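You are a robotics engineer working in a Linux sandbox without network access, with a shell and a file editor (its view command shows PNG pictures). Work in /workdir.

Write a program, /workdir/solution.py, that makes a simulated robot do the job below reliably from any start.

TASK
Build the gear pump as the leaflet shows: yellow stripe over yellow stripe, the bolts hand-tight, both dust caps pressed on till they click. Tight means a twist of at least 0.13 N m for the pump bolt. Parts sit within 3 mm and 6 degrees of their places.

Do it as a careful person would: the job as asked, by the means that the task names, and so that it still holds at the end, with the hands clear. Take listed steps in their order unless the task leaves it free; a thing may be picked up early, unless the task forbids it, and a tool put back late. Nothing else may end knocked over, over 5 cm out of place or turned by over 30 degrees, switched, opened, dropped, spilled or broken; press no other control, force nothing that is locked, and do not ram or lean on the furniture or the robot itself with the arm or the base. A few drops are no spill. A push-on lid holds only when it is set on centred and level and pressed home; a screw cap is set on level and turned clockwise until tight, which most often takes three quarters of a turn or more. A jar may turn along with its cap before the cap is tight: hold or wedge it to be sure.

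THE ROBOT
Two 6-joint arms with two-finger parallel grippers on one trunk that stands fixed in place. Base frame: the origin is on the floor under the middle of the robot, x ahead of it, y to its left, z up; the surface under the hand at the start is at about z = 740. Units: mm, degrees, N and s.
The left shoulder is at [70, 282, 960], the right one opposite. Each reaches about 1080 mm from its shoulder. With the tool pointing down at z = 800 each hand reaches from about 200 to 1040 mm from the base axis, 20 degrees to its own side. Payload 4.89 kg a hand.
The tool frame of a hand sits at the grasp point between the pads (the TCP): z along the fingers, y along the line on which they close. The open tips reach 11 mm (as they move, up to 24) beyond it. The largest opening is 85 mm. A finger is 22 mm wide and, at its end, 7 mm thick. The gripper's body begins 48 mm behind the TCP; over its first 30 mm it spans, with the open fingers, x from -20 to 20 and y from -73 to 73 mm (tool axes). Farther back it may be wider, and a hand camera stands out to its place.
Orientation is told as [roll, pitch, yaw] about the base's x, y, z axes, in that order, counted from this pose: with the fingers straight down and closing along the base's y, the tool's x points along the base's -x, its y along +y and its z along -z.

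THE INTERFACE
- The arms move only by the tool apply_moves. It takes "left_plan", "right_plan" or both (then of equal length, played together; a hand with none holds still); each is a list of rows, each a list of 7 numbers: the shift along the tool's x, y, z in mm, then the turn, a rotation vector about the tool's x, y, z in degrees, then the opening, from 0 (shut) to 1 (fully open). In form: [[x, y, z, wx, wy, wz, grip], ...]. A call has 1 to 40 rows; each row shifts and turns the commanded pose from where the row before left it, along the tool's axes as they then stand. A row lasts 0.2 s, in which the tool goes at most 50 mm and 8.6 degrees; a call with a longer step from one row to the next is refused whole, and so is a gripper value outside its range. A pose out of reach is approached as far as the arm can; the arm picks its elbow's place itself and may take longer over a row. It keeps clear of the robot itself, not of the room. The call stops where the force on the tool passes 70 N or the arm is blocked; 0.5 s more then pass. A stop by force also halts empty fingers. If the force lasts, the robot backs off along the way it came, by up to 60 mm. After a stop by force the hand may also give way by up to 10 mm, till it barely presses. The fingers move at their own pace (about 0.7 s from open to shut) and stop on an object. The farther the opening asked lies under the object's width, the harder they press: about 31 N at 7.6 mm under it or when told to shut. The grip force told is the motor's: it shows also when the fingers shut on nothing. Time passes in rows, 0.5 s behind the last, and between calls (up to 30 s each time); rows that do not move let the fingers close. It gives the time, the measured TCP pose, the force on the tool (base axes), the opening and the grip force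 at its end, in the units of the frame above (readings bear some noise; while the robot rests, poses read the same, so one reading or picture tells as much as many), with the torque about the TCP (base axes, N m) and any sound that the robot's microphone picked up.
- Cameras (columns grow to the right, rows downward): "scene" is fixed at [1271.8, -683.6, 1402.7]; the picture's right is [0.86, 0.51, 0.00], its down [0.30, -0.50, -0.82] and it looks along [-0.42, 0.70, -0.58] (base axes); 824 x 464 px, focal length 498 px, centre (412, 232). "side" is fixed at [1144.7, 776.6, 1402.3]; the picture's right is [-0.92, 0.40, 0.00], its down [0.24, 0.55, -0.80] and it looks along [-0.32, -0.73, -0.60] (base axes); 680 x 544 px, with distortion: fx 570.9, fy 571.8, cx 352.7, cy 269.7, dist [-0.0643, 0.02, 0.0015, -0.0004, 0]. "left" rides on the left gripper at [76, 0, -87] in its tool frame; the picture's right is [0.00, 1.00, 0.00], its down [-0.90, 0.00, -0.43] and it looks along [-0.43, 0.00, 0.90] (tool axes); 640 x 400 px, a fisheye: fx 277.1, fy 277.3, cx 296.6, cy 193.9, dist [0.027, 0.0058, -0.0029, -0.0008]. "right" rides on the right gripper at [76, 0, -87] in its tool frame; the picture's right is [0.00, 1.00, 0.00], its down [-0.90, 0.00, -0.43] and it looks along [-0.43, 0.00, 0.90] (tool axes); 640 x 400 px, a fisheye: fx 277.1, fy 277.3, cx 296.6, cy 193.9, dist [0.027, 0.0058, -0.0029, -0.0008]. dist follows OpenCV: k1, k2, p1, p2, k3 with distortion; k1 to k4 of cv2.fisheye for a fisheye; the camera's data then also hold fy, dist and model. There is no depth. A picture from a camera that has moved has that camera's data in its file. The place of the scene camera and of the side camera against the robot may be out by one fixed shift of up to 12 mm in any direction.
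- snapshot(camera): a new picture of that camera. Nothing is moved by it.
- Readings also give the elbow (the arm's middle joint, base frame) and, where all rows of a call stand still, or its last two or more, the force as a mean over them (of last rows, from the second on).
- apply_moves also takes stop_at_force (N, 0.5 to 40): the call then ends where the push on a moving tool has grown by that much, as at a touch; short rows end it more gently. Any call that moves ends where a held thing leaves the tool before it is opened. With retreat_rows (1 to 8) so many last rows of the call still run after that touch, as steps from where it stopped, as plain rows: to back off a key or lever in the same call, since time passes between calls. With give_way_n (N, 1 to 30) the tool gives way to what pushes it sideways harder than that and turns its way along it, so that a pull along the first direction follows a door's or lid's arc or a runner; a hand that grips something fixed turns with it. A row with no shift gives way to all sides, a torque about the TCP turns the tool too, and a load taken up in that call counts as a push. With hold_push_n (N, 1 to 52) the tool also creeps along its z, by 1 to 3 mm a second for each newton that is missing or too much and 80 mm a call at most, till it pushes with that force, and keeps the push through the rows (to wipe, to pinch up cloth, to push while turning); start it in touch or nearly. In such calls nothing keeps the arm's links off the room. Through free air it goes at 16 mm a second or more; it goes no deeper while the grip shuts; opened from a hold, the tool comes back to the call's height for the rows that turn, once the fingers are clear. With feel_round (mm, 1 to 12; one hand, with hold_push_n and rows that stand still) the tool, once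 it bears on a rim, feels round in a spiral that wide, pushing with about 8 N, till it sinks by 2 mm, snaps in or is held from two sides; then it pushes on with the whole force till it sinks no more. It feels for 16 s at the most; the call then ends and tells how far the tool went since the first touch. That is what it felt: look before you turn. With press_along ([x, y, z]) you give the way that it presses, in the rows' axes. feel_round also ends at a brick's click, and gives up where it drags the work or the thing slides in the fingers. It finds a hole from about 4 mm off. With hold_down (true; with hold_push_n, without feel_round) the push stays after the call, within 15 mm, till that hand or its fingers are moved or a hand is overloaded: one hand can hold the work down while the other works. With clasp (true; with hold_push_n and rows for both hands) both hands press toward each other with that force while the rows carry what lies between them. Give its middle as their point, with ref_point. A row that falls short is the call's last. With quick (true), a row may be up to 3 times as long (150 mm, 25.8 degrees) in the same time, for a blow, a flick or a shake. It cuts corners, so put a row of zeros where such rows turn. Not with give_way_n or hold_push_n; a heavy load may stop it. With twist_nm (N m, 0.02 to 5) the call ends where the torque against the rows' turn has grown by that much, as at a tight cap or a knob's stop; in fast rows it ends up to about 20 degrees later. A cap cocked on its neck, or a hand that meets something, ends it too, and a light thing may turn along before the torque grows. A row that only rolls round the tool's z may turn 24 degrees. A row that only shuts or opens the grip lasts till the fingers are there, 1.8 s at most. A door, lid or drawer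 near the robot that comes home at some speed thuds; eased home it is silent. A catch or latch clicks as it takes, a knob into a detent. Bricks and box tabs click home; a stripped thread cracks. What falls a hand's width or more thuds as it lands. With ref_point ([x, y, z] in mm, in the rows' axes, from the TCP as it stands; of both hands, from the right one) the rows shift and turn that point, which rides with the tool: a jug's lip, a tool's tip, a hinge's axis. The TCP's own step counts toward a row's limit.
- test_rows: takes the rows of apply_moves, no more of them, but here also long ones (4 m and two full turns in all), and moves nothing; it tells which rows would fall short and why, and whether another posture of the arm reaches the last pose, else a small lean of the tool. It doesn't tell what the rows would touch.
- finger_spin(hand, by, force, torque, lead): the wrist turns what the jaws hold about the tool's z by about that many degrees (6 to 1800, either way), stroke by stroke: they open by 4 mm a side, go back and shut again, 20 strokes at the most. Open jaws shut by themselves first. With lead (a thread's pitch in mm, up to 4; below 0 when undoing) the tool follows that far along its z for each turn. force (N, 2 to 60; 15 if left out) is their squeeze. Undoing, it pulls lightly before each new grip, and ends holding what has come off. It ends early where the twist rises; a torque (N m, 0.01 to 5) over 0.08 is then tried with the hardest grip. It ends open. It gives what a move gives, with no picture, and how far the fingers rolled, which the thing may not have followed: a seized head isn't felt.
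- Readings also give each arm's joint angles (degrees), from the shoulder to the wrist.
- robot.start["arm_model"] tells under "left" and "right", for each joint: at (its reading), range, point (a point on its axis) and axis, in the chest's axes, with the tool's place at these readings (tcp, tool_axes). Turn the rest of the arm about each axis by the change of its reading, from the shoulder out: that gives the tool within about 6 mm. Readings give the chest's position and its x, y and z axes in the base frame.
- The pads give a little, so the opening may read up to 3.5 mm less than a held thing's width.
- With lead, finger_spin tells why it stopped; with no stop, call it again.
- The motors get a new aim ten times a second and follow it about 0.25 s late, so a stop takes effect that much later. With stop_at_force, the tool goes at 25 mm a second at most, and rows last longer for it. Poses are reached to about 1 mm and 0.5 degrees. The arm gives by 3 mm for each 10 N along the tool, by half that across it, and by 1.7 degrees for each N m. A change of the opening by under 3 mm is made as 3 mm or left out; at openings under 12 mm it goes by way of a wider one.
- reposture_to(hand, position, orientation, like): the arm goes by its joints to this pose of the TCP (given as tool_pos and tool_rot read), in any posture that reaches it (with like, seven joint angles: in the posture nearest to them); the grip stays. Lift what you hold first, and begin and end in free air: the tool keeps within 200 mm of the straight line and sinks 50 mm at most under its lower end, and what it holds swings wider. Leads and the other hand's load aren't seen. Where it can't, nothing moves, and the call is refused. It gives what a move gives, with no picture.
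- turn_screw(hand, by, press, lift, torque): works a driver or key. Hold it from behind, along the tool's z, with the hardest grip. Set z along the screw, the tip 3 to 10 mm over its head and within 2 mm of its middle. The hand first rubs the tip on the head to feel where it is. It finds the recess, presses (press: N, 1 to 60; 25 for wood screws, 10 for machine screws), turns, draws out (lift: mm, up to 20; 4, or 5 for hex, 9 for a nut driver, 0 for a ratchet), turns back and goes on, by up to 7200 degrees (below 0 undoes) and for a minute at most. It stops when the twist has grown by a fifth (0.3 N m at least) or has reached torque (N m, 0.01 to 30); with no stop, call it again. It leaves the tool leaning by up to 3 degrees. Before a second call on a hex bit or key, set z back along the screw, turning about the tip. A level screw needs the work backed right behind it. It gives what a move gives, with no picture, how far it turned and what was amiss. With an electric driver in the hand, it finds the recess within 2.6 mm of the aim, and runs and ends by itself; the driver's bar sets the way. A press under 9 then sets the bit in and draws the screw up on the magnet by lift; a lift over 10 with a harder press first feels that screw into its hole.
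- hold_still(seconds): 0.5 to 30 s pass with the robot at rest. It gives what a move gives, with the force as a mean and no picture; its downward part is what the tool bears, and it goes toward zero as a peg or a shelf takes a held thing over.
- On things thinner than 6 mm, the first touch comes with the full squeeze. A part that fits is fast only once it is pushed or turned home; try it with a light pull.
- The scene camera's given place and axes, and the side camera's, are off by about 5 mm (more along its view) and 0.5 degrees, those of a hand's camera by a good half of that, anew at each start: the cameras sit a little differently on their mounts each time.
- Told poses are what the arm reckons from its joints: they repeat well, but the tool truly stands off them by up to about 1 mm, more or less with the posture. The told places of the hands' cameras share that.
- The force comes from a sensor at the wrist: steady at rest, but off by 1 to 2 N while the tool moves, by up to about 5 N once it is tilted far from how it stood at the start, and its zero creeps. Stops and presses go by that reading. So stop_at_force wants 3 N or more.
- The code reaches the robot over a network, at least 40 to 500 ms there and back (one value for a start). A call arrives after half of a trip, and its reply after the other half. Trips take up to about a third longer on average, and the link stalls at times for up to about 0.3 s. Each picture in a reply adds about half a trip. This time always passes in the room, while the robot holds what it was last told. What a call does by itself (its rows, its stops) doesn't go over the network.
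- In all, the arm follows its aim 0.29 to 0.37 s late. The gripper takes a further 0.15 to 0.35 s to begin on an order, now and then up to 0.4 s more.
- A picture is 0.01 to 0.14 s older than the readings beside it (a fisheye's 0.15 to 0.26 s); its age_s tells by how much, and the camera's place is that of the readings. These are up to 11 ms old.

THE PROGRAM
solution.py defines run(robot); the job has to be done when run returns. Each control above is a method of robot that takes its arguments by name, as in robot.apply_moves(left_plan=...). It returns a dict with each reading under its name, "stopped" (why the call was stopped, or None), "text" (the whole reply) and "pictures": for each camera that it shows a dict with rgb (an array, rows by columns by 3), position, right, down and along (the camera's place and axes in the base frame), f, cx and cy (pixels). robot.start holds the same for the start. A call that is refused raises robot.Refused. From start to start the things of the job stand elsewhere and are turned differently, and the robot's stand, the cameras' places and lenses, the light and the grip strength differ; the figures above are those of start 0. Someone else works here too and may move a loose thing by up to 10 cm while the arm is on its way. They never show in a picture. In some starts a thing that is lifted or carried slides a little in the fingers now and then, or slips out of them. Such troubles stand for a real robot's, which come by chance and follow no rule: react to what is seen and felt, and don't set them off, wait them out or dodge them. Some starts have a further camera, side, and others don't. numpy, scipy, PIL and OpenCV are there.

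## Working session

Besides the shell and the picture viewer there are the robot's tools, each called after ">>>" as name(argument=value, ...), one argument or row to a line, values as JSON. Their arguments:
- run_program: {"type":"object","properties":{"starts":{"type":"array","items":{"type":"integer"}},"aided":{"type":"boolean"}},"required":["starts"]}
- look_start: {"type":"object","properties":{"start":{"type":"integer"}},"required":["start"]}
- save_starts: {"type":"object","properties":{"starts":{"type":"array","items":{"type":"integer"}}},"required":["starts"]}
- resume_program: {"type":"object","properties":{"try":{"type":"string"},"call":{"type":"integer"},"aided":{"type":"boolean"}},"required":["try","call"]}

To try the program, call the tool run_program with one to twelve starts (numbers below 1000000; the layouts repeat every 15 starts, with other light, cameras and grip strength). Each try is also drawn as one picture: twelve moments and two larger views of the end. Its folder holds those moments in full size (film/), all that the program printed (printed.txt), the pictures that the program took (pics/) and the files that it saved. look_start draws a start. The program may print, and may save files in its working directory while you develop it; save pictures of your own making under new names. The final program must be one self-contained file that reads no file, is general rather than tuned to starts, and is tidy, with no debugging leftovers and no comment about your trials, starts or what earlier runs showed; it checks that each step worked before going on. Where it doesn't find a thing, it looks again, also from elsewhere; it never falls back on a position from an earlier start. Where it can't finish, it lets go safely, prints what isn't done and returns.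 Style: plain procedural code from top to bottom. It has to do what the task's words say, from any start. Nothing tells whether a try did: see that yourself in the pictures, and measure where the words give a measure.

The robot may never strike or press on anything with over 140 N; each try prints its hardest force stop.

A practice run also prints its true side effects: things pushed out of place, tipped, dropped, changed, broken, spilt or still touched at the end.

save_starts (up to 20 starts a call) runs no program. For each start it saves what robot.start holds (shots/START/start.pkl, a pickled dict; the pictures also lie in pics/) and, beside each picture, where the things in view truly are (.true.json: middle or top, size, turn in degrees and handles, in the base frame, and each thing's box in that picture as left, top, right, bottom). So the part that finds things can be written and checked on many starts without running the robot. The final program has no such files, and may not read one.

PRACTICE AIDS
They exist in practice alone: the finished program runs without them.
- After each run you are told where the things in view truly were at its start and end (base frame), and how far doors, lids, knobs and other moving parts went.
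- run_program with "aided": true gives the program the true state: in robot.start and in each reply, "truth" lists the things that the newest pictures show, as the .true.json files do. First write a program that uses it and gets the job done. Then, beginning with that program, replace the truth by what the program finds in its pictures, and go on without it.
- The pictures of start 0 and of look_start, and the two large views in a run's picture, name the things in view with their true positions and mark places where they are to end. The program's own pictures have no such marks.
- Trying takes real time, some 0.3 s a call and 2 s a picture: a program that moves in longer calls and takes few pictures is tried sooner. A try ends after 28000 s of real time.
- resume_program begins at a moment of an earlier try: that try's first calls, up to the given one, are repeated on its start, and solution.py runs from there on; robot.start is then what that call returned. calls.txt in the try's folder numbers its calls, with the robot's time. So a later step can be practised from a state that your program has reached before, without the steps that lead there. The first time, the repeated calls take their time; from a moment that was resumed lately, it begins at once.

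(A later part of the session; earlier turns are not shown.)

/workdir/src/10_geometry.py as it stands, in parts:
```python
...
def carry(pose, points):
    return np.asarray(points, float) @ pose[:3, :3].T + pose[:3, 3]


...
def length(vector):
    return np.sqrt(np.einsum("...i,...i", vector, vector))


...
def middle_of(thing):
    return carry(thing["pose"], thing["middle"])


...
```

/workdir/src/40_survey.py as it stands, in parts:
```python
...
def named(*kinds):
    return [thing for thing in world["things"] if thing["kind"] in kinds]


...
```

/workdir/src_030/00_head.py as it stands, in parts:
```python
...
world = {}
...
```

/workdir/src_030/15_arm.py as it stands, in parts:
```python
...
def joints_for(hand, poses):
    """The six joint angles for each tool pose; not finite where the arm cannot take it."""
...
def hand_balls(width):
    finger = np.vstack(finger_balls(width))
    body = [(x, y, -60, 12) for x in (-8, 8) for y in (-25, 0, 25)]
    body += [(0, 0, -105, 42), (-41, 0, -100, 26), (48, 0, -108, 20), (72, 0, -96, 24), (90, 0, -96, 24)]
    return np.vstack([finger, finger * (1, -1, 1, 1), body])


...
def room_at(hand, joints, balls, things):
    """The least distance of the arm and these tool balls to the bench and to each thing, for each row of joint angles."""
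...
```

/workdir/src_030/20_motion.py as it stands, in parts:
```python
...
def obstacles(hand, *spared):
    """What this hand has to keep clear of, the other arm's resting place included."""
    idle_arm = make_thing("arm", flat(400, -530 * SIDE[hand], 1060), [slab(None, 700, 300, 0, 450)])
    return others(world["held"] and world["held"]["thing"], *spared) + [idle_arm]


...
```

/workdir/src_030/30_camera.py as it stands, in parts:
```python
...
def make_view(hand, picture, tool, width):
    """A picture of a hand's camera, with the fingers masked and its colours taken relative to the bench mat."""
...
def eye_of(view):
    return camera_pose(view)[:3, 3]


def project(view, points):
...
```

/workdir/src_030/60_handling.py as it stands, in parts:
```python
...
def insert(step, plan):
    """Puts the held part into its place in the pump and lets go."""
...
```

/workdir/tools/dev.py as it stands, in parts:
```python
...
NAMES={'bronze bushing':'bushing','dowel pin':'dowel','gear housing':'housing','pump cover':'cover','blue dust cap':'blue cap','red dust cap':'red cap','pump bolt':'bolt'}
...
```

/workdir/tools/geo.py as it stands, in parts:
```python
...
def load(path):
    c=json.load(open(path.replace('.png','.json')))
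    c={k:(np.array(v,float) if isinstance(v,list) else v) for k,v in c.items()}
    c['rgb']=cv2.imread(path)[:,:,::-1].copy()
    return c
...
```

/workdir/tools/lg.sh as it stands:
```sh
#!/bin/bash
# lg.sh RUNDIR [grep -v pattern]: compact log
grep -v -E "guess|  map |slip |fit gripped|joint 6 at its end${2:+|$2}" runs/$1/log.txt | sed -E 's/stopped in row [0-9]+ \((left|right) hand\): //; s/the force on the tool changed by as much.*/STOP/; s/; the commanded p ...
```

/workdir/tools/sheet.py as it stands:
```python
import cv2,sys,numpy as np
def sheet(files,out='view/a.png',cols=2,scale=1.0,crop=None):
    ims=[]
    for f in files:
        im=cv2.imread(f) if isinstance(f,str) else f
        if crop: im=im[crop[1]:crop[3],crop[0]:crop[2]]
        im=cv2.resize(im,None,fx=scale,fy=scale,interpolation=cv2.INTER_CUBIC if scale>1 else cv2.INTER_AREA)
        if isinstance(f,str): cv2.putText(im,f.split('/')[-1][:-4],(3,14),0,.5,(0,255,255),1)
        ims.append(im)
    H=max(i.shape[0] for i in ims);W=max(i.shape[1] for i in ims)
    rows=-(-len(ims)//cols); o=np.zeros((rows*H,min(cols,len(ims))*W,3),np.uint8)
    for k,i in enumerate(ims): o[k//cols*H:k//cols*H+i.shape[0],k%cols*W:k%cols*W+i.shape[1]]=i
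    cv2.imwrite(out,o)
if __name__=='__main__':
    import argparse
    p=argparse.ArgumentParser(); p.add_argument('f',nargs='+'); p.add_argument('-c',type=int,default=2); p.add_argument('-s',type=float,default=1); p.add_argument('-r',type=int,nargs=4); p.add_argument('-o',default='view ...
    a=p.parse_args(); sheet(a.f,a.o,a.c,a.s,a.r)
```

```bash
cd /workdir && W=190 tools/lg.sh 031_start49 | awk '$1>=695' | head -70
```

```text
 696 1317 close in 22 upright [817.35 156.12 790.] moved 0.8 0.0 true [818. 156. 790.]
 698 1321 gripped 12.0 [-0.2 -0.5 -0.6]
 702 1324 !! apply_moves stopped: the held thing left the tool3.3, 107.5, 861.8]
 703 1328 INJECT [762.32 102.89 752.37]
 704 1330 TROUBLE the arm was stopped on its way @ place_part>move_part>fit>travel
 732 1373 plan drive gear [762.02 134.34 758.] lying fit left tilt 38 cost 1.4 [839.66 15.56 753.61]
 735 1382 close in 55.0 lying [763.69 137.31 758.] moved 3.4 0.1 true [762. 133. 756.]
 738 1386 close in 22 lying [763.34 137.35 758.] moved 3.5 0.3 true [762. 133. 756.]
 740 1391 gripped 11.6 [1.1 0.1 -0.5]
 747 1403 in hand [-0.22 -0.01 -0.02 0.05 -0.07] 0.59 wide [-0.32 -0.04 -0.08 0.5 -0.06] 0.59 width 11.6
 747 1403 true in hand: world [-0.03 -5.23 1.64] tool [-4.5 -0.01 3.14] tilt 15 SLID
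 750 1407 felt left 72.9 force [3.4 -11.4 -36.2] moment [-0.03 0.14 -0.09] off [1.37 1.13] STOP
 751 1425 feel_round [0.17 2.33 75.07] {'stopped': None, 't': 1424.6, 'the left tool went since the first touch': [-1.1, 0.7, -0.7]}
 754 1428 felt left 73.4 force [5. -11.5 -41.2] moment [0.02 -0.11 0.03] off [-0.53 0.23] STOP
 755 1432 circle [-0.33 -0.17 76.07] [6. -10.9 -41.5]
 757 1434 felt left 73.1 force [5.9 -12. -38.6] moment [0. -0.03 -0.03] off [-0.53 0.83] STOP
 758 1452 feel_round [-3.93 4.43 74.97] {'stopped': None, 't': 1451.5, 'the left tool went since the first touch': [-3.4, 4.1, -1.0]}
 761 1456 felt left 73.5 force [6. -12.8 -38.5] moment [0. -0.07 -0.01] off [0.37 0.63] STOP
 762 1459 circle [0.27 0.33 76.07] [5.8 -11.9 -40.3]
 764 1462 felt left 73.1 force [5.2 -11.6 -38.9] moment [0. -0.05 -0.01] off [0.47 0.83] STOP
 765 1465 circle [0.47 0.13 76.27] [6.5 -12.1 -38.7]
 767 1468 felt left 73.5 force [5.8 -11.6 -39.] moment [-0.02 -0.06 -0.04] off [0.07 0.43] STOP
 768 1471 circle [0.37 -0.27 76.57] [6.8 -12.6 -38.5]
 771 1474 in hand [-0.09 -0.01 0. -0.09 -0.13] 0.63 wide [-1.44 -0.24 -0.28 0.82 -0.14] 0.78 width 11.6
 771 1474 true in hand: world [0.04 -6.49 3.33] tool [-6.59 0.05 3.12] tilt 16 SLID
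 774 1478 felt left 72.7 force [-0.1 -5.3 -20.4] moment [0.04 0.01 -0.11] off [0.87 0.74] STOP
 775 1495 feel_round [-1.03 0.84 75.25] {'stopped': None, 't': 1495.4, 'the left tool went since the first touch': [-1.6, -0.6, -0.3]}
 778 1499 felt left 73.3 force [2.2 -4.6 -20.5] moment [0.04 -0.28 0.08] off [0.27 0.74] STOP
 779 1502 circle [0.07 -0.16 76.35] [2.5 -3.1 -19.6]
 781 1505 felt left 73.1 force [1.8 -5. -20.9] moment [0.01 -0.26 0.11] off [-0.05 0.75] STOP
 782 1522 feel_round [-0.15 5.75 74.75] {'stopped': None, 't': 1522.4, 'the left tool went since the first touch': [-0.3, 5.3, -1.4]}
 785 1526 felt left 73.3 force [0.1 -6.7 -21.1] moment [-0.04 -0.1 0.02] off [0.35 1.15] STOP
 786 1530 circle [0.45 0.75 76.05] [0. -5.8 -20.1]
 788 1533 felt left 73.3 force [0.3 -5.3 -21.1] moment [0. -0.13 0.01] off [0.15 1.05] STOP
 789 1536 circle [0.45 0.15 76.45] [0.1 -5. -20.9]
 791 1539 felt left 73.5 force [0.1 -5.6 -20.3] moment [0.04 -0.04 -0.02] off [0.34 0.75] STOP
 792 1542 circle [0.34 0.25 76.65] [1.2 -4.5 -20.2]
 795 1545 in hand [-0.07 -0.01 0. -0.09 0.01] 0.61 wide [-1.59 -0.2 -0.39 1.18 0.01] 0.72 width 11.6
 795 1545 true in hand: world [-0.31 -7.09 4.29] tool [-7.73 -0.32 2.99] tilt 16 SLID
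 798 1549 felt left 72.5 force [1. -4.7 -21.2] moment [0.04 0. -0.08] off [0.47 1.44] STOP
 799 1566 feel_round [1.27 3.84 74.41] {'stopped': None, 't': 1566.4, 'the left tool went since the first touch': [0.5, 2.1, -0.9]}
 802 1570 felt left 72.9 force [2.2 -3.5 -21.1] moment [0.11 -0.16 0.01] off [0.77 1.54] STOP
 803 1574 circle [-0.03 0.64 76.21] [1.4 -4.4 -22.3]
 805 1577 felt left 73.6 force [2.2 -4.1 -20.9] moment [0.14 -0.16 0.04] off [0.24 0.14] STOP
 806 1594 feel_round [-4.96 0.14 77.31] {'stopped': None, 't': 1594.0, 'the left tool went since the first touch': [-5.4, 0.4, 0.4]}
 809 1598 felt left 74.0 force [-0.7 -5.7 -20.7] moment [0.08 -0.02 -0.03] off [0.14 0.34] STOP
 810 1602 circle [0.24 0.04 76.71] [0.8 -5.8 -21.1]
 812 1604 felt left 73.7 force [-0.1 -5.1 -21.] moment [-0.21 -0.09 0.03] off [0.4 0.54] STOP
 813 1608 circle [0.3 -0.06 76.81] [1.1 -5.4 -23.]
 815 1611 felt left 73.8 force [0.7 -5.4 -21.8] moment [0.08 -0.07 0.] off [0.02 0.44] STOP
 816 1614 circle [0.12 0.24 76.91] [0.6 -6.4 -21.3]
 817 1615 TROUBLE the drive gear does not go in @ place_part>move_part>fit
 821 1627 felt left 3.5 force [0.1 -0.6 1.6] moment [-0.02 -0.03 0.03] off [0.25 -0.47] STOP
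 823 1631 plan drive gear [763.34 137.35 758.] lying fit left tilt 60 cost 1.8 [839.66 15.56 753.61]
 826 1635 close in 55.0 lying [765.88 137.21 758.] moved 2.3 2.2 true [762. 134. 756.]
 829 1640 close in 22 lying [765.66 137.38 758.] moved 2.2 2.0 true [762. 134. 756.]
 831 1644 gripped 12.0 [1.8 0.3 -0.1]
 837 1655 in hand [-0.03 -0. -0. -0.01 -0.] 0.64 wide [-0.07 -0.06 0.02 -1.56 -0.03] 0.69 width 11.6
 837 1655 true in hand: world [-0.23 -2.6 4.91] tool [-4.71 -0.23 -2.95] tilt 11 SLID
 840 1660 felt left 51.4 force [-0.2 0.1 3.2] moment [0.05 0.03 -0.04] off [-0.24 -0.16] STOP
 841 1677 feel_round [1.06 1.14 52.51] {'stopped': None, 't': 1677.3, 'the left tool went since the first touch': [1.4, 1.0, -1.8]}
 844 1681 felt left 49.6 force [0. -0.2 2.9] moment [0.04 -0.05 -0.03] off [-0.14 0.04] STOP
 845 1685 circle [-0.24 0.14 52.61] [0. 0.5 2.4]
 847 1687 felt left 49.6 force [0.1 0.3 2.7] moment [-0.04 0.02 -0.06] off [-0.34 0.15] STOP
 848 1704 feel_round [4.86 -1.95 51.81] {'stopped': None, 't': 1704.5, 'the left tool went since the first touch': [5.1, -2.1, -0.7]}
 851 1709 felt left 48.8 force [0.1 0.4 2.3] moment [0.06 -0.01 -0.07] off [0.46 -1.25] STOP
 852 1712 circle [0.66 -1.55 52.01] [1.3 0.6 2.3]
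 854 1715 felt left 48.8 force [0.1 0.1 2.8] moment [0.01 0.04 -0.07] off [0.35 0.15] STOP
 855 1718 circle [0.05 0.05 51.71] [0.4 0.2 2.9]
 857 1721 felt left 48.7 force [-0.2 -0.2 3.7] moment [0.09 -0.06 -0.02] off [0.18 0.12] STOP
```

```bash
cd /workdir && W=190 tools/lg.sh 031_start57 | awk '$1>=590' | grep -v -E "felt left|feel_round|circle|apply_moves" | head -50; cat tools/vs.py tools/t19.py
```

```text
 590 1166 gripped 12.2 [0.8 0.6 0.9]
 595 1174 INJECT [839.63 -27.67 823.98]
 596 1176 TROUBLE the arm was stopped on its way @ place_part>move_part>fit>travel
 615 1205 plan drive gear [756.01 -37.15 790.] upright fit right tilt 20 cost 0.8 [860.65 -15.17 754.42]
 618 1212 close in 55.0 upright [741.61 -37.48 790.] moved 14.4 0.0 true [761. -41. 756.]
 618 1212 plan drive gear [741.61 -37.48 790.] upright fit right tilt 20 cost 0.8 [860.65 -15.17 754.42]
 621 1217 close in 55.0 upright [740.42 -37.28 790.] moved 1.2 0.0 true [761. -41. 756.]
 624 1221 close in 22 upright [740.04 -36.82 790.] moved 1.7 0.0 true [761. -41. 756.]
 626 1225 gripped 0.0 [1. 0.9 0.7]
 664 1286 TROUBLE the fingers missed the drive gear @ place_part>move_part>fit>pick
 744 1436 plan drive gear [759.38 -39.99 758.] lying fetch right tilt 15 cost 7.5 lying [820. -500. 758.]
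 748 1451 close in 55.0 lying [762.41 -38.95 758.] moved 3.2 1.4 true [761. -41. 756.]
 751 1456 close in 22 lying [764.09 -40.35 758.] moved 6.3 3.8 true [761. -41. 756.]
 752 1459 plan drive gear [764.09 -40.35 758.] lying fetch right tilt 12 cost 6.0 lying [820. -500. 758.]
 755 1463 close in 55.0 lying [764.34 -40.2 758.] moved 0.4 0.4 true [761. -41. 756.]
 758 1468 close in 22 lying [764.86 -40.38 758.] moved 0.8 0.3 true [761. -41. 756.]
 760 1474 gripped 33.9 [0.9 0.4 1.5]
 768 1494 plan drive gear [820. -450. 758.] lying fit right tilt 38 cost 1.3 [860.65 -15.17 754.42]
 771 1503 close in 55.0 lying [820.62 -450.73 758.] moved 1.4 2.1 true [819. -447. 756.]
 774 1508 close in 22 lying [819.1 -450.57 758.] moved 3.9 3.4 true [819. -447. 756.]
 776 1512 gripped 11.5 [0.5 0.4 0.3]
 782 1525 in hand [-0.36 -0.02 -0.02 0.04 0.04] 0.85 wide [-0.47 -0.12 -0.04 0.72 0.03] 0.84 width 11.5
 782 1525 true in hand: world [-0.61 0.3 1.27] tool [-1.19 0.61 -0.54] tilt 12 
 806 1598 in hand [-0.52 -0.04 -0.02 -0.1 -0.17] 0.84 wide [-0.58 -0.13 -0.07 -0.18 -0.18] 0.84 width 11.5
 806 1598 true in hand: world [0.17 0.03 0.79] tool [-0.64 -0.18 -0.46] tilt 11 
 830 1671 in hand [-0.22 -0.02 -0.01 -0.05 -0.08] 0.77 wide [-0.26 -0.01 -0.1 0.22 -0.06] 0.75 width 11.5
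 830 1671 true in hand: world [-0.52 -0.15 0.71] tool [-0.47 0.52 -0.56] tilt 11 
 852 1743 TROUBLE the drive gear does not go in @ place_part>move_part>fit
 858 1761 plan drive gear [819.1 -450.57 758.] lying fit right tilt 30 cost 2.3 [860.65 -15.17 754.42]
 861 1770 not seen [819.1 -450.57 758.] true [821. -450. 756.]
 879 1798 plan drive gear [821.02 -450.9 758.] lying fit right tilt 52 cost 1.7 [860.65 -15.17 754.42]
 882 1806 close in 55.0 lying [820.64 -450.73 758.] moved 0.2 0.7 true [821. -450. 756.]
 885 1811 close in 22 lying [820.64 -450.73 758.] moved 0.2 0.7 true [821. -450. 756.]
 887 1815 gripped 12.2 [1.1 1.7 0.2]
 893 1827 in hand [0.12 0.01 0.01 0. -0.24] 0.60 wide [2.01 0.33 0.38 -1.27 -0.32] 0.69 width 12.2
 893 1827 true in hand: world [0.33 1.4 0.63] tool [-1.49 -0.33 0.35] tilt 11 
 917 1900 in hand [-0.02 -0.01 0. -0.11 -0.03] 0.65 wide [0.02 -0.17 0.14 1.13 0.01] 0.59 width 11.5
 917 1900 true in hand: world [-0.2 1.2 3.16] tool [-2.88 0.2 -1.78] tilt 12 SLID
 941 1974 in hand [0.07 -0.01 0.01 -0.14 -0.08] 0.59 wide [-1.03 -0.38 -0.03 0.43 -0.06] 0.68 width 11.5
 941 1974 true in hand: world [-0.37 0.21 4.45] tool [-2.87 0.37 -3.41] tilt 10 SLID
 963 2048 TROUBLE the drive gear does not go in @ place_part>move_part>fit
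 969 2065 GAVE UP
 969 2065 TROUBLE too many attempts at the drive gear @ build>do_step>do_step
 970 2069 END 11 left; pics 224 cpu 167
"""vs.py RUN pattern [pattern...]: contact sheet of kept views"""
import sys, glob, cv2, numpy as np, os
fs=[]
for p in sys.argv[1:]:
    fs+=sorted(glob.glob('/workdir/runs/'+p))
S=int(os.environ.get('S',250)); C=int(os.environ.get('C',6))
ims=[]
for f in fs:
    im=cv2.resize(cv2.imread(f),(S,S),interpolation=cv2.INTER_AREA); cv2.putText(im,f.split('/')[3][4:].replace('start','')+' '+os.path.basename(f)[1:-4],(2,12),0,0.42,(255,255,255),1); ims.append(im)
while len(ims)%C: ims.append(np.zeros((S,S,3),np.uint8))
cv2.imwrite('/workdir/view/a.png',np.vstack([np.hstack(ims[i:i+C]) for i in range(0,len(ims),C)])); print(len(fs))
from dev import *
def runviews(run):
    return [loadview(f) for f in sorted(glob.glob(f'runs/{run}/pics/*_[lr]*.png')) if '/000_' not in f]
if __name__=='__main__':
  for run in ('024_start7','024_start8'):
    world.update(pickle.load(open(f'runs/{run}/wmap.pkl','rb'))[0])
    vs=runviews(run)[:22]
    for t in named('clutter'): print(middle_of(t),t['pieces'][0]['half'],yaw_of(t['pose']))
    for sel in ([11,12,13,14]+list(range(15,22)),[12]+list(range(15,22)),list(range(15,22))):
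        ch=make_chart([vs[i] for i in sel],(440,-780),(600,-540),2)
        zs=np.arange(742,1000,4)
        occ=np.array([ndimage.binary_opening(layer(ch,'no mat',z)>0.6,iterations=2) for z in zs])
        top=740+4*np.cumprod(occ,0).sum(0)
        top2=740+4*(len(zs)-np.argmax(occ[::-1],0))*occ.any(0)
        print(run,sel[:4]); print('     ',ch['places'][0,30:100:4,1])
        for i in range(12,52,6): print(ch['places'][i,0,0],top[i,30:100:4])
```

```bash
cd /workdir && S=330 C=4 python tools/vs.py '031_start57/v0[6-9]*found*' '031_start57/v0[78]*held*' '031_start49/v0747*'
```

```text
23
```

View /workdir/view/a.png

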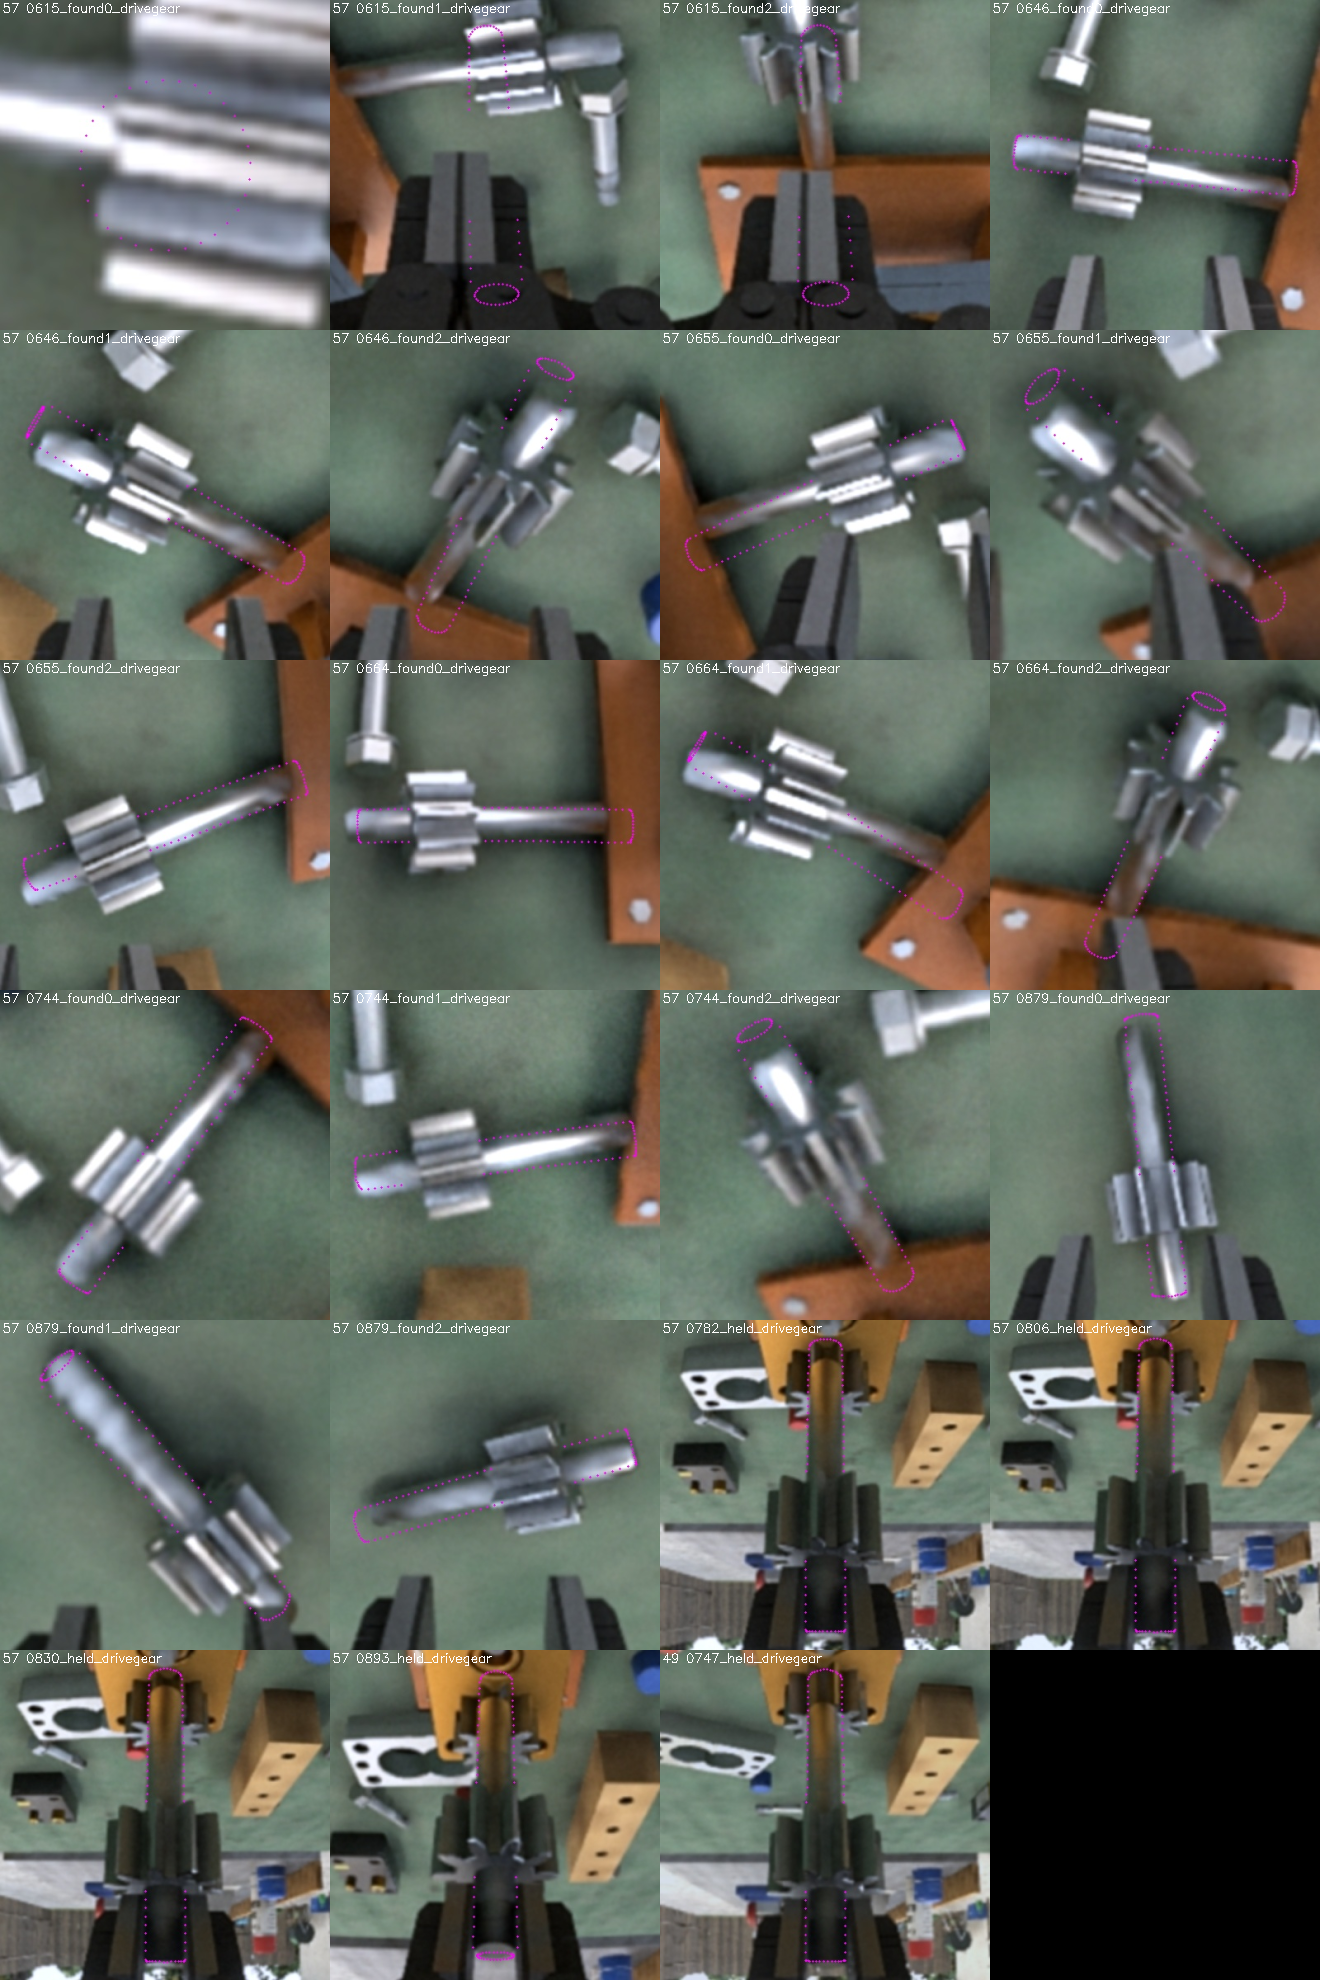

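```bash
cd /workdir && ls runs/031_start57/pics | sed -n '1,12p;120,126p'; ls runs/031_start57/pics | wc -l; ls runs/031_start57/s0*.pkl | wc -l; python - <<'E'
import pickle,sys
sys.path.insert(0,'tools')
d=pickle.load(open('runs/031_start57/s0744.pkl','rb'))
T=d['truth']; print(type(T)); print(T[:3] if isinstance(T,list) else T.keys())
for r in ('48','49','50'):
    import glob
    fs=sorted(glob.glob(f'runs/031_start{r}/s*.pkl'))
    for f in fs[::-1]:
        T=pickle.load(open(f,'rb'))['truth']
        t=[t for t in T if t['name']=='idler gear']
        if t: print(r,f,t); break
E
du -sh runs; df -h /workdir | tail -1
```

```text
000_left.json
000_left.png
000_right.json
000_right.png
000_scene.json
000_scene.png
000_side.json
000_side.png
003_left.json
003_left.png
007_left.json
007_left.png
226_right.png
229_right.json
229_right.png
233_right.json
233_right.png
236_right.json
236_right.png
456
224
<class 'list'>
[{'name': 'bronze bushing', 'centre': [620.0, -324.0, 750.0], 'size': [20.0, 20.0, 20.0], 'yaw': 25.0, 'tilt': 0, 'foot_top_z': [740.0, 760.0]}, {'name': 'bronze bushing', 'centre': [860.0, 16.0, 800.0], 'size': [20.0, 20.0, 20.0], 'yaw': -92.0, 'tilt': 0, 'foot_top_z': [790.0, 810.0]}, {'name': 'bronze bushing', 'centre': [991.0, 40.0, 750.0], 'size': [20.0, 20.0, 20.0], 'yaw': -176.0, 'tilt': 0, 'foot_top_z': [740.0, 760.0]}]
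48 runs/031_start48/s0874.pkl [{'name': 'idler gear', 'centre': [860.0, 115.0, 823.0], 'size': [36.0, 34.0, 62.0], 'yaw': -131.0, 'tilt': 0, 'foot_top_z': [792.0, 854.0]}]
49 runs/031_start49/s0885.pkl [{'name': 'idler gear', 'centre': [840.0, -16.0, 823.0], 'size': [36.0, 34.0, 62.0], 'yaw': 38.0, 'tilt': 0, 'foot_top_z': [792.0, 854.0]}]
50 runs/031_start50/s1317.pkl [{'name': 'idler gear', 'centre': [840.0, 85.0, 823.0], 'size': [36.0, 34.0, 62.0], 'yaw': 124.0, 'tilt': 0, 'foot_top_z': [792.0, 854.0]}]
3.6G	runs
/dev/vda        252G  5.1G   77G   7% /
```

```bash
cd /workdir && W=170 tools/lg.sh 031_start45 | awk '$1>=410' | head -24; echo; W=170 tools/lg.sh 031_start53 | awk '$1>=470' | head -50
```

```text
 410 833 STEP 6 drive gear cpu 73
 410 833 plan drive gear [740.06 52.91 790.] upright fit right tilt 28 cost 0.9 [860.17 -14.89 753.85]
 413 840 close in 55.0 upright [739.7 52.92 790.] moved 0.4 0.0 true [740. 52. 790.]
 416 844 close in 22 upright [739.52 52.47 790.] moved 0.7 0.0 true [740. 52. 790.]
 418 848 gripped 12.0 [-0.9 0.2 -0.8]
 423 857 INJECT [860.33 -14.89 822.59]
 424 859 TROUBLE the arm was stopped on its way @ place_part>move_part>fit>travel
 546 1105 !! apply_moves stopped: the arm was blocked (forearm on something outside)
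 546 1105 !! {'the left forearm leant on something, up to 28 N': ''}
 546 1108 TROUBLE the arm was blocked @ place_part>search_everywhere>confirm>looks_at>travel>play>play
 623 1270 TROUBLE no free way for the arm @ place_part>search_everywhere>confirm>looks_at>travel
 723 1497 TROUBLE no drive gear is to be seen @ place_part
 791 1605 TROUBLE no free way for the arm @ place_part>search_everywhere>confirm>looks_at>travel
 792 1623 GAVE UP
 792 1623 TROUBLE too many attempts at the drive gear @ build>do_step>do_step
 793 1630 END 11 left; pics 223 cpu 194

 470 1031 gripped 8.1 [1.7 -1.4 0.8]
 475 1040 INJECT [721.19 -219.02 812.26]
 476 1041 TROUBLE the arm was stopped on its way @ place_part>move_part>fit>travel
 592 1250 TROUBLE no free way for the arm @ place_part>search_everywhere>confirm>looks_at>travel
 670 1409 plan dowel [806.42 -172.75 765.] upright fit right tilt 10 cost 0.9 [859.2 -53.4 789.36]
 673 1416 close in 55.0 upright [736.51 -203.29 765.] moved 76.3 0.0 true [737. -228. 804.]
 673 1416 plan dowel [736.51 -203.29 765.] upright fit right tilt 0 cost 1.7 [859.2 -53.4 789.36]
 676 1422 close in 55.0 upright [734.36 -196.58 765.] moved 7.1 0.0 true [737. -228. 804.]
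 676 1422 plan dowel [734.36 -196.58 765.] upright fit right tilt 10 cost 1.1 [859.2 -53.4 789.36]
 679 1427 close in 55.0 upright [734.2 -201.89 765.] moved 5.3 0.0 true [737. -228. 804.]
 682 1431 close in 22 upright [734.54 -210.23 765.] moved 13.7 0.0 true [737. -228. 804.]
 719 1498 TROUBLE no grip on the dowel @ place_part>move_part
 802 1660 !! apply_moves stopped: the force on the tool passed its limit at 86 N (the readings are from after the stop)
 802 1670 TROUBLE the arm was stopped on its way @ place_part>search_everywhere>confirm>looks_at>travel
 803 1671 GAVE UP
 803 1671 STEP 4 wear plate cpu 205
 803 1671 plan wear plate [836.79 -389.19 753.] upright fit right tilt 36 cost 3.1 [859.17 -99.4 801.36]
 803 1671 TROUBLE no free way for the arm @ place_part>move_part>fit>pick>close_in>travel
 804 1688 plan wear plate [836.79 -389.19 753.] upright fit right tilt 55 cost 3.7 [859.17 -99.4 801.36]
 804 1688 TROUBLE no free way for the arm @ place_part>move_part>fit>pick>close_in>travel
 805 1707 GAVE UP
 805 1707 TROUBLE too many attempts at the wear plate @ build>do_step>do_step
 807 1716 END 13 left; pics 238 cpu 238
```

```bash
cd /workdir && cat > /tmp/a.py <<'E'
import sys; sys.path.insert(0,'/workdir/tools')
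from dev import *
def show(run,n):
    fs=sorted(glob.glob(f'/workdir/runs/{run}/s0*.pkl')); i=max(k for k,f in enumerate(fs) if int(f[-8:-4])<=n)
    for f in fs[i-1:i+2]:
        d=pickle.load(open(f,'rb')); print(f[-9:],d['hand'],d['tool'][:3,3],d['tool'][:3,2],joints_for(d['hand'],d['tool']).round())
    return pickle.load(open(fs[i],'rb'))
d=show('031_start45',546); world.update(d['state'])
for t in named('clutter','leaflet'): print(t['kind'],middle_of(t),carry(t['pose'],t['corners']).min(0),carry(t['pose'],t['corners']).max(0))
d=show('031_start53',802)
w=pickle.load(open('/workdir/runs/031_start53/w04.pkl','rb'))[0]; world.update(w); print(w['aim']['right'],joints_for('right',w['aim']['right']))
th=obstacles('right'); r=room_at('right',joints_for('right',w['aim']['right'][None]),hand_balls(20),th); print([(n,round(x[0],1)) for n,x in zip(['bench']+[t['kind'] for t in th],r) if x[0]<39])
E
python /tmp/a.py; grep -E "^ +(54[0-9]) " runs/031_start45/log.txt | cut -c1-150 | head -8;  grep -E "^ +(79[0-9]|80[0-2]) " runs/031_start53/log.txt | cut -c1-150 | head; ls runs/031_start45/film runs/031_start53/film
```

```text
s0539.pkl left [803.6 630.6 876.7] [-0.13  0.22 -0.97] [-21.  47.  63. 108. 105.  99.]
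s0544.pkl left [ 475.1 -225.8  822. ] [ 0.61  0.35 -0.71] [ 60.  54.  70. 124. 135. -90.]
s0550.pkl left [ 558.3  499.7 1060.7] [ 0.  0. -1.] [-24.   0. 102. 102.  90. -24.]
leaflet [552.47  21.69 877.  ] [ 470.85 -189.78  744.18] [ 634.08  233.16 1009.82]
clutter [ 497.  -573.   864.5] [ 458. -650.  740.] [ 536. -496.  989.]
clutter [495.  569.  864.5] [448. 464. 740.] [542. 674. 989.]
s0798.pkl right [ 716.  -214.   851.8] [ 0.26 -0.   -0.97] [  7.  32. 100. 147.  92.   7.]
s0801.pkl right [448.3 157.9 829.6] [ 0.61 -0.35 -0.71] [ 59.  45.  87. 133. 135. -92.]
[[ -0.94  -0.01   0.33 424.86]
 [  0.08   0.96   0.28  80.52]
 [ -0.32   0.29  -0.9  825.36]
 [  0.     0.     0.     1.  ]] [ 41.72  28.57 119.38 173.35  90.76  43.66]
[('leaflet', np.float64(37.5))]
 546   1105    !! apply_moves stopped: stopped in row 11 (left hand): the arm was blocked (forearm on something outside); the commanded pose is now th
 546   1105    !! {'the left forearm leant on something, up to 28 N': ''}
 546   1108   TROUBLE the arm was blocked @ place_part>search_everywhere>confirm>looks_at>travel>play>play
 798   1641       guess dowel upright 740.0 [ 804.6 -180.1  765. ] -0 ev 0.29 share 0.54
 802   1660    !! apply_moves stopped: stopped in row 27 (right hand): the force on the tool passed its limit at 86 N (the readings are from after the
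 802   1670   TROUBLE the arm was stopped on its way @ place_part>search_everywhere>confirm>looks_at>travel
runs/031_start45/film:
00_0s.png
01_43s.png
02_102s.png
03_154s.png
04_265s.png
05_367s.png
06_572s.png
07_790s.png
08_983s.png
09_1167s.png
10_1450s.png
11_1630s.png

runs/031_start53/film:
00_0s.png
01_47s.png
02_98s.png
03_142s.png
04_239s.png
05_390s.png
06_618s.png
07_810s.png
08_1000s.png
09_1174s.png
10_1457s.png
11_1716s.png
```

View /workdir/runs/031_start53/film/11_1716s.png

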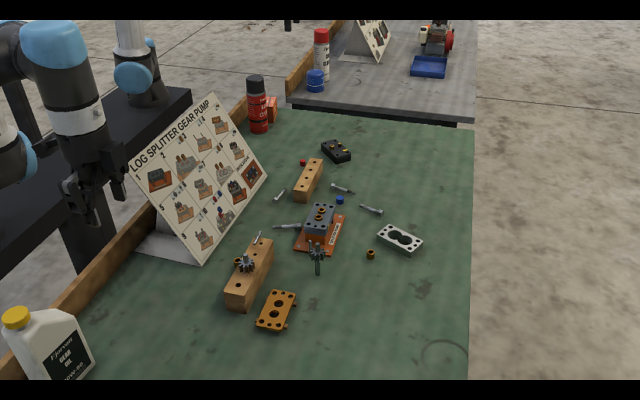

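View /workdir/start0/pics/000_side.png

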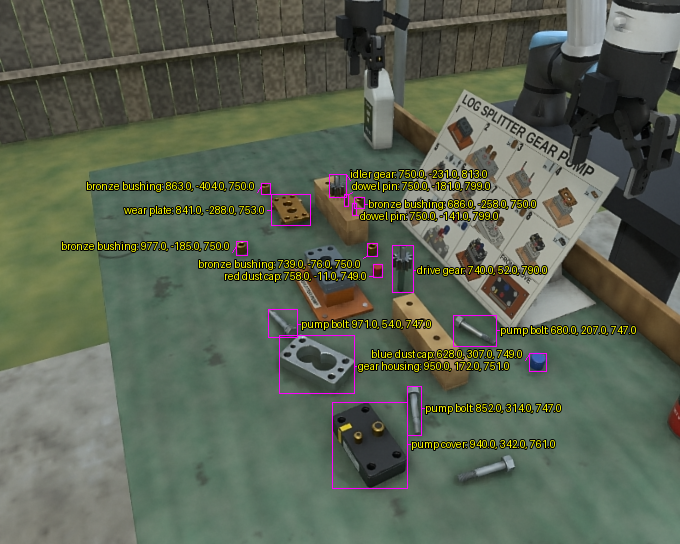

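```bash
cd /workdir && python - <<'E'
import cv2,numpy as np,pickle,glob
ims=[cv2.resize(cv2.imread(f'shots/{s}/pics/000_scene.png'),(660,372)) for s in (2,4,8,13)]
cv2.imwrite('view/a.png',np.vstack([np.hstack(ims[:2]),np.hstack(ims[2:])]))
for f in sorted(glob.glob('runs/031*/wmap.pkl')):
    w=pickle.load(open(f,'rb'))[0]; print(f[9:16],w['bench'].round().tolist(),[ (t['pose'][:2,3]+t['middle'][:2]).round().tolist() for t in w['things'] if t['kind']=='clutter'])
E
```

```text
start45 [[446.0, -682.0], [1238.0, 686.0]] [[497.0, -573.0], [495.0, 569.0]]
start47 [[452.0, -784.0], [1250.0, 590.0]] [[1201.0, -601.0], [1206.0, 456.0]]
start48 [[446.0, -586.0], [1238.0, 782.0]] [[491.0, -457.0], [495.0, 671.0]]
start49 [[452.0, -688.0], [1250.0, 686.0]] [[1199.0, -551.0], [1204.0, 559.0]]
start50 [[452.0, -592.0], [1250.0, 782.0]] [[1201.0, -462.0], [1206.0, 663.0]]
start52 [[446.0, -784.0], [1238.0, 590.0]] [[507.0, -690.0], [494.0, 458.0]]
start53 [[446.0, -784.0], [1238.0, 590.0]] [[505.0, -689.0], [493.0, 458.0]]
start54 [[446.0, -640.0], [1238.0, 740.0]] [[492.0, -512.0], [495.0, 625.0]]
start55 [[452.0, -592.0], [1250.0, 788.0]] [[1202.0, -462.0], [1208.0, 669.0]]
start57 [[452.0, -688.0], [1238.0, 686.0]] [[495.0, -575.0], [498.0, 569.0]]
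start58 [[452.0, -592.0], [1244.0, 788.0]] [[1198.0, -463.0], [1204.0, 664.0]]
start59 [[452.0, -688.0], [1238.0, 686.0]] [[494.0, -575.0], [514.0, 569.0]]
```

View /workdir/view/a.png

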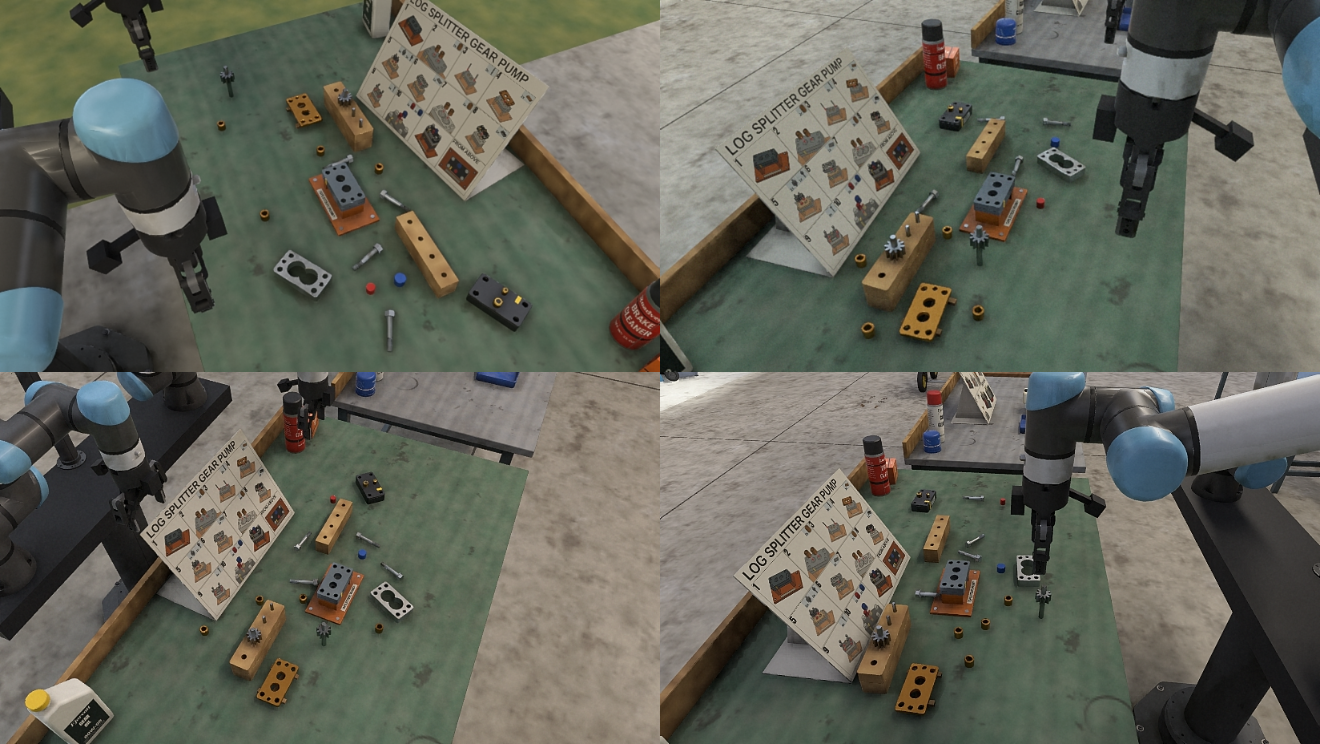

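```bash
cd /workdir && cat > tools/rec.py <<'E'
"""recorded looks of a run"""
import sys; sys.path.insert(0,'/workdir/tools')
from dev import *
import re
def looks(run):
    S=sorted(glob.glob(f'/workdir/runs/{run}/s[0-9]*.pkl'))
    P=[f for f in sorted(glob.glob(f'/workdir/runs/{run}/pics/*_[lr]*.png')) if '/000_' not in f]
    assert len(S)==len(P),(len(S),len(P))
    return [(int(s[-8:-4]),s,p) for s,p in zip(S,P)]
def get(item):
    n,s,p=item; d=pickle.load(open(s,'rb')); world.update(d['state'])
    c=json.load(open(p.replace('.png','.json'))); c['rgb']=cv2.imread(p)[:,:,::-1].copy()
    v=make_view(d['hand'],c,d['tool'],d['width']); v['raw']=c['rgb']; v['tool']=d['tool']; v['n']=n
    v['truth']=[dict(t,name=NAMES.get(t['name'],t['name'])) for t in d['truth']]
    return v
def after(run,n,count):
    L=[x for x in looks(run) if x[0]>n][:count]
    return [get(x) for x in L[::-1]][::-1]
def crop(v,point,half=55,px=260):
    c=project(v,np.array([point],float))[0]; h=half*v['focal'][0]/length(eye_of(v)-point); s=px/2/h
    M=np.array([[s,0,-(c[0]-h)*s],[0,s,-(c[1]-h)*s]])
    return cv2.warpAffine(np.ascontiguousarray(v['raw'][:,:,::-1]),M,(px,px),flags=cv2.INTER_CUBIC),M
E
cat > /tmp/a.py <<'E'
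import sys; sys.path.insert(0,'/workdir/tools')
from rec import *
rows=[]
for run,n,p in (('031_start50',289,(845,126,806)),('031_start53',475,(737,-228,804)),('031_start59',256,(877,-31,812)),('031_start52',388,(934,-248,755)),('031_start58',398,(825,389,753))):
    vs=after(run,n,6); rows.append(np.hstack([crop(v,np.array(p,float),55 if p[2]>790 else 90,230)[0] for v in vs]))
cv2.imwrite('/workdir/view/a.png',np.vstack(rows))
E
python /tmp/a.py
```

```text
(no output)
```

View /workdir/view/a.png

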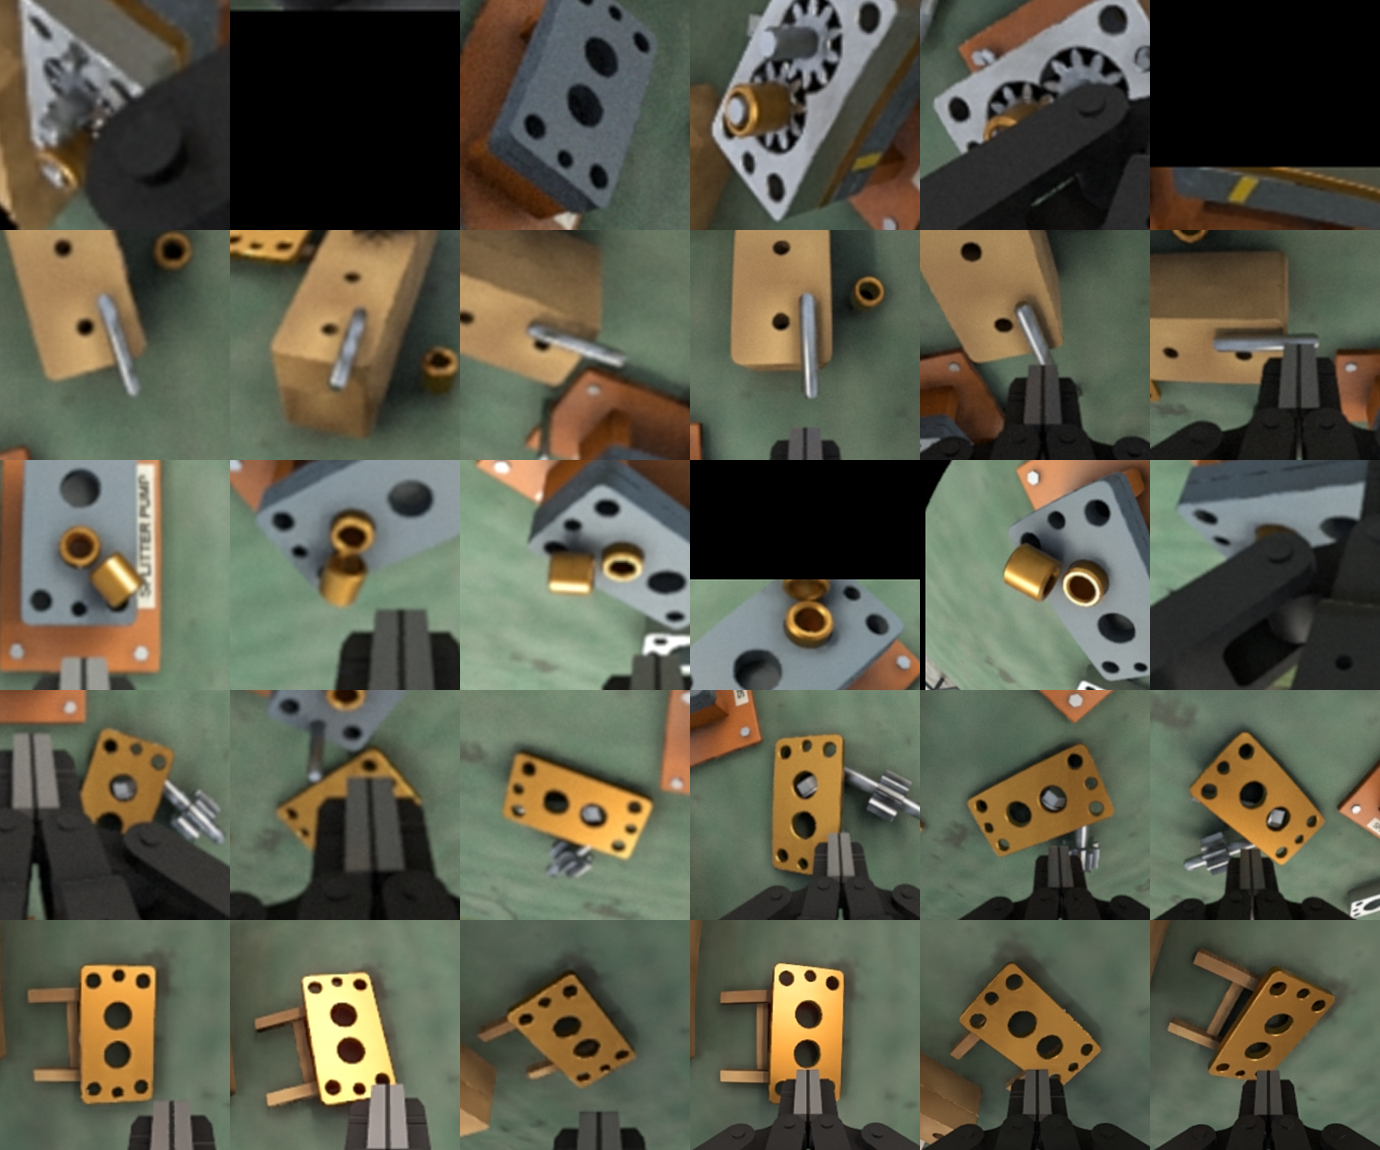

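```bash
cd /workdir && cp -r src src_031 && sed -i "s#P=\[f for f in sorted(glob.glob(f'/workdir/runs/{run}/pics/\*_\[lr\]\*.png'))#P=[f for f in sorted(glob.glob(f'/workdir/runs/{run}/pics/*_[lr]*.png'),key=lambda f:int(os.path.basename(f).split('_')[0]))#" tools/rec.py && cat tools/ed.py && cat > /tmp/a.py <<'E'
import sys; sys.path.insert(0,'/workdir/tools')
from rec import *
rows=[]
for run,n,p in (('031_start50',289,(845,126,806)),('031_start50',215,(819,82,812)),('031_start52',248,(836,-174,773)),('031_start47',267,(840,-146,800)),('031_start45',423,(860,-15,830))):
    vs=after(run,n,6); rows.append(np.hstack([crop(v,np.array(p,float),55 ,230)[0] for v in vs]))
cv2.imwrite('/workdir/view/a.png',np.vstack(rows))
E
python /tmp/a.py
```

```text
def sub(f,a,b,n=1):
    f=f if '/' in f else '/workdir/src/'+f
    s=open(f).read(); assert s.count(a)>=1,(f,a); assert n==0 or s.count(a)==n,(f,a,s.count(a)); open(f,'w').write(s.replace(a,b))
```

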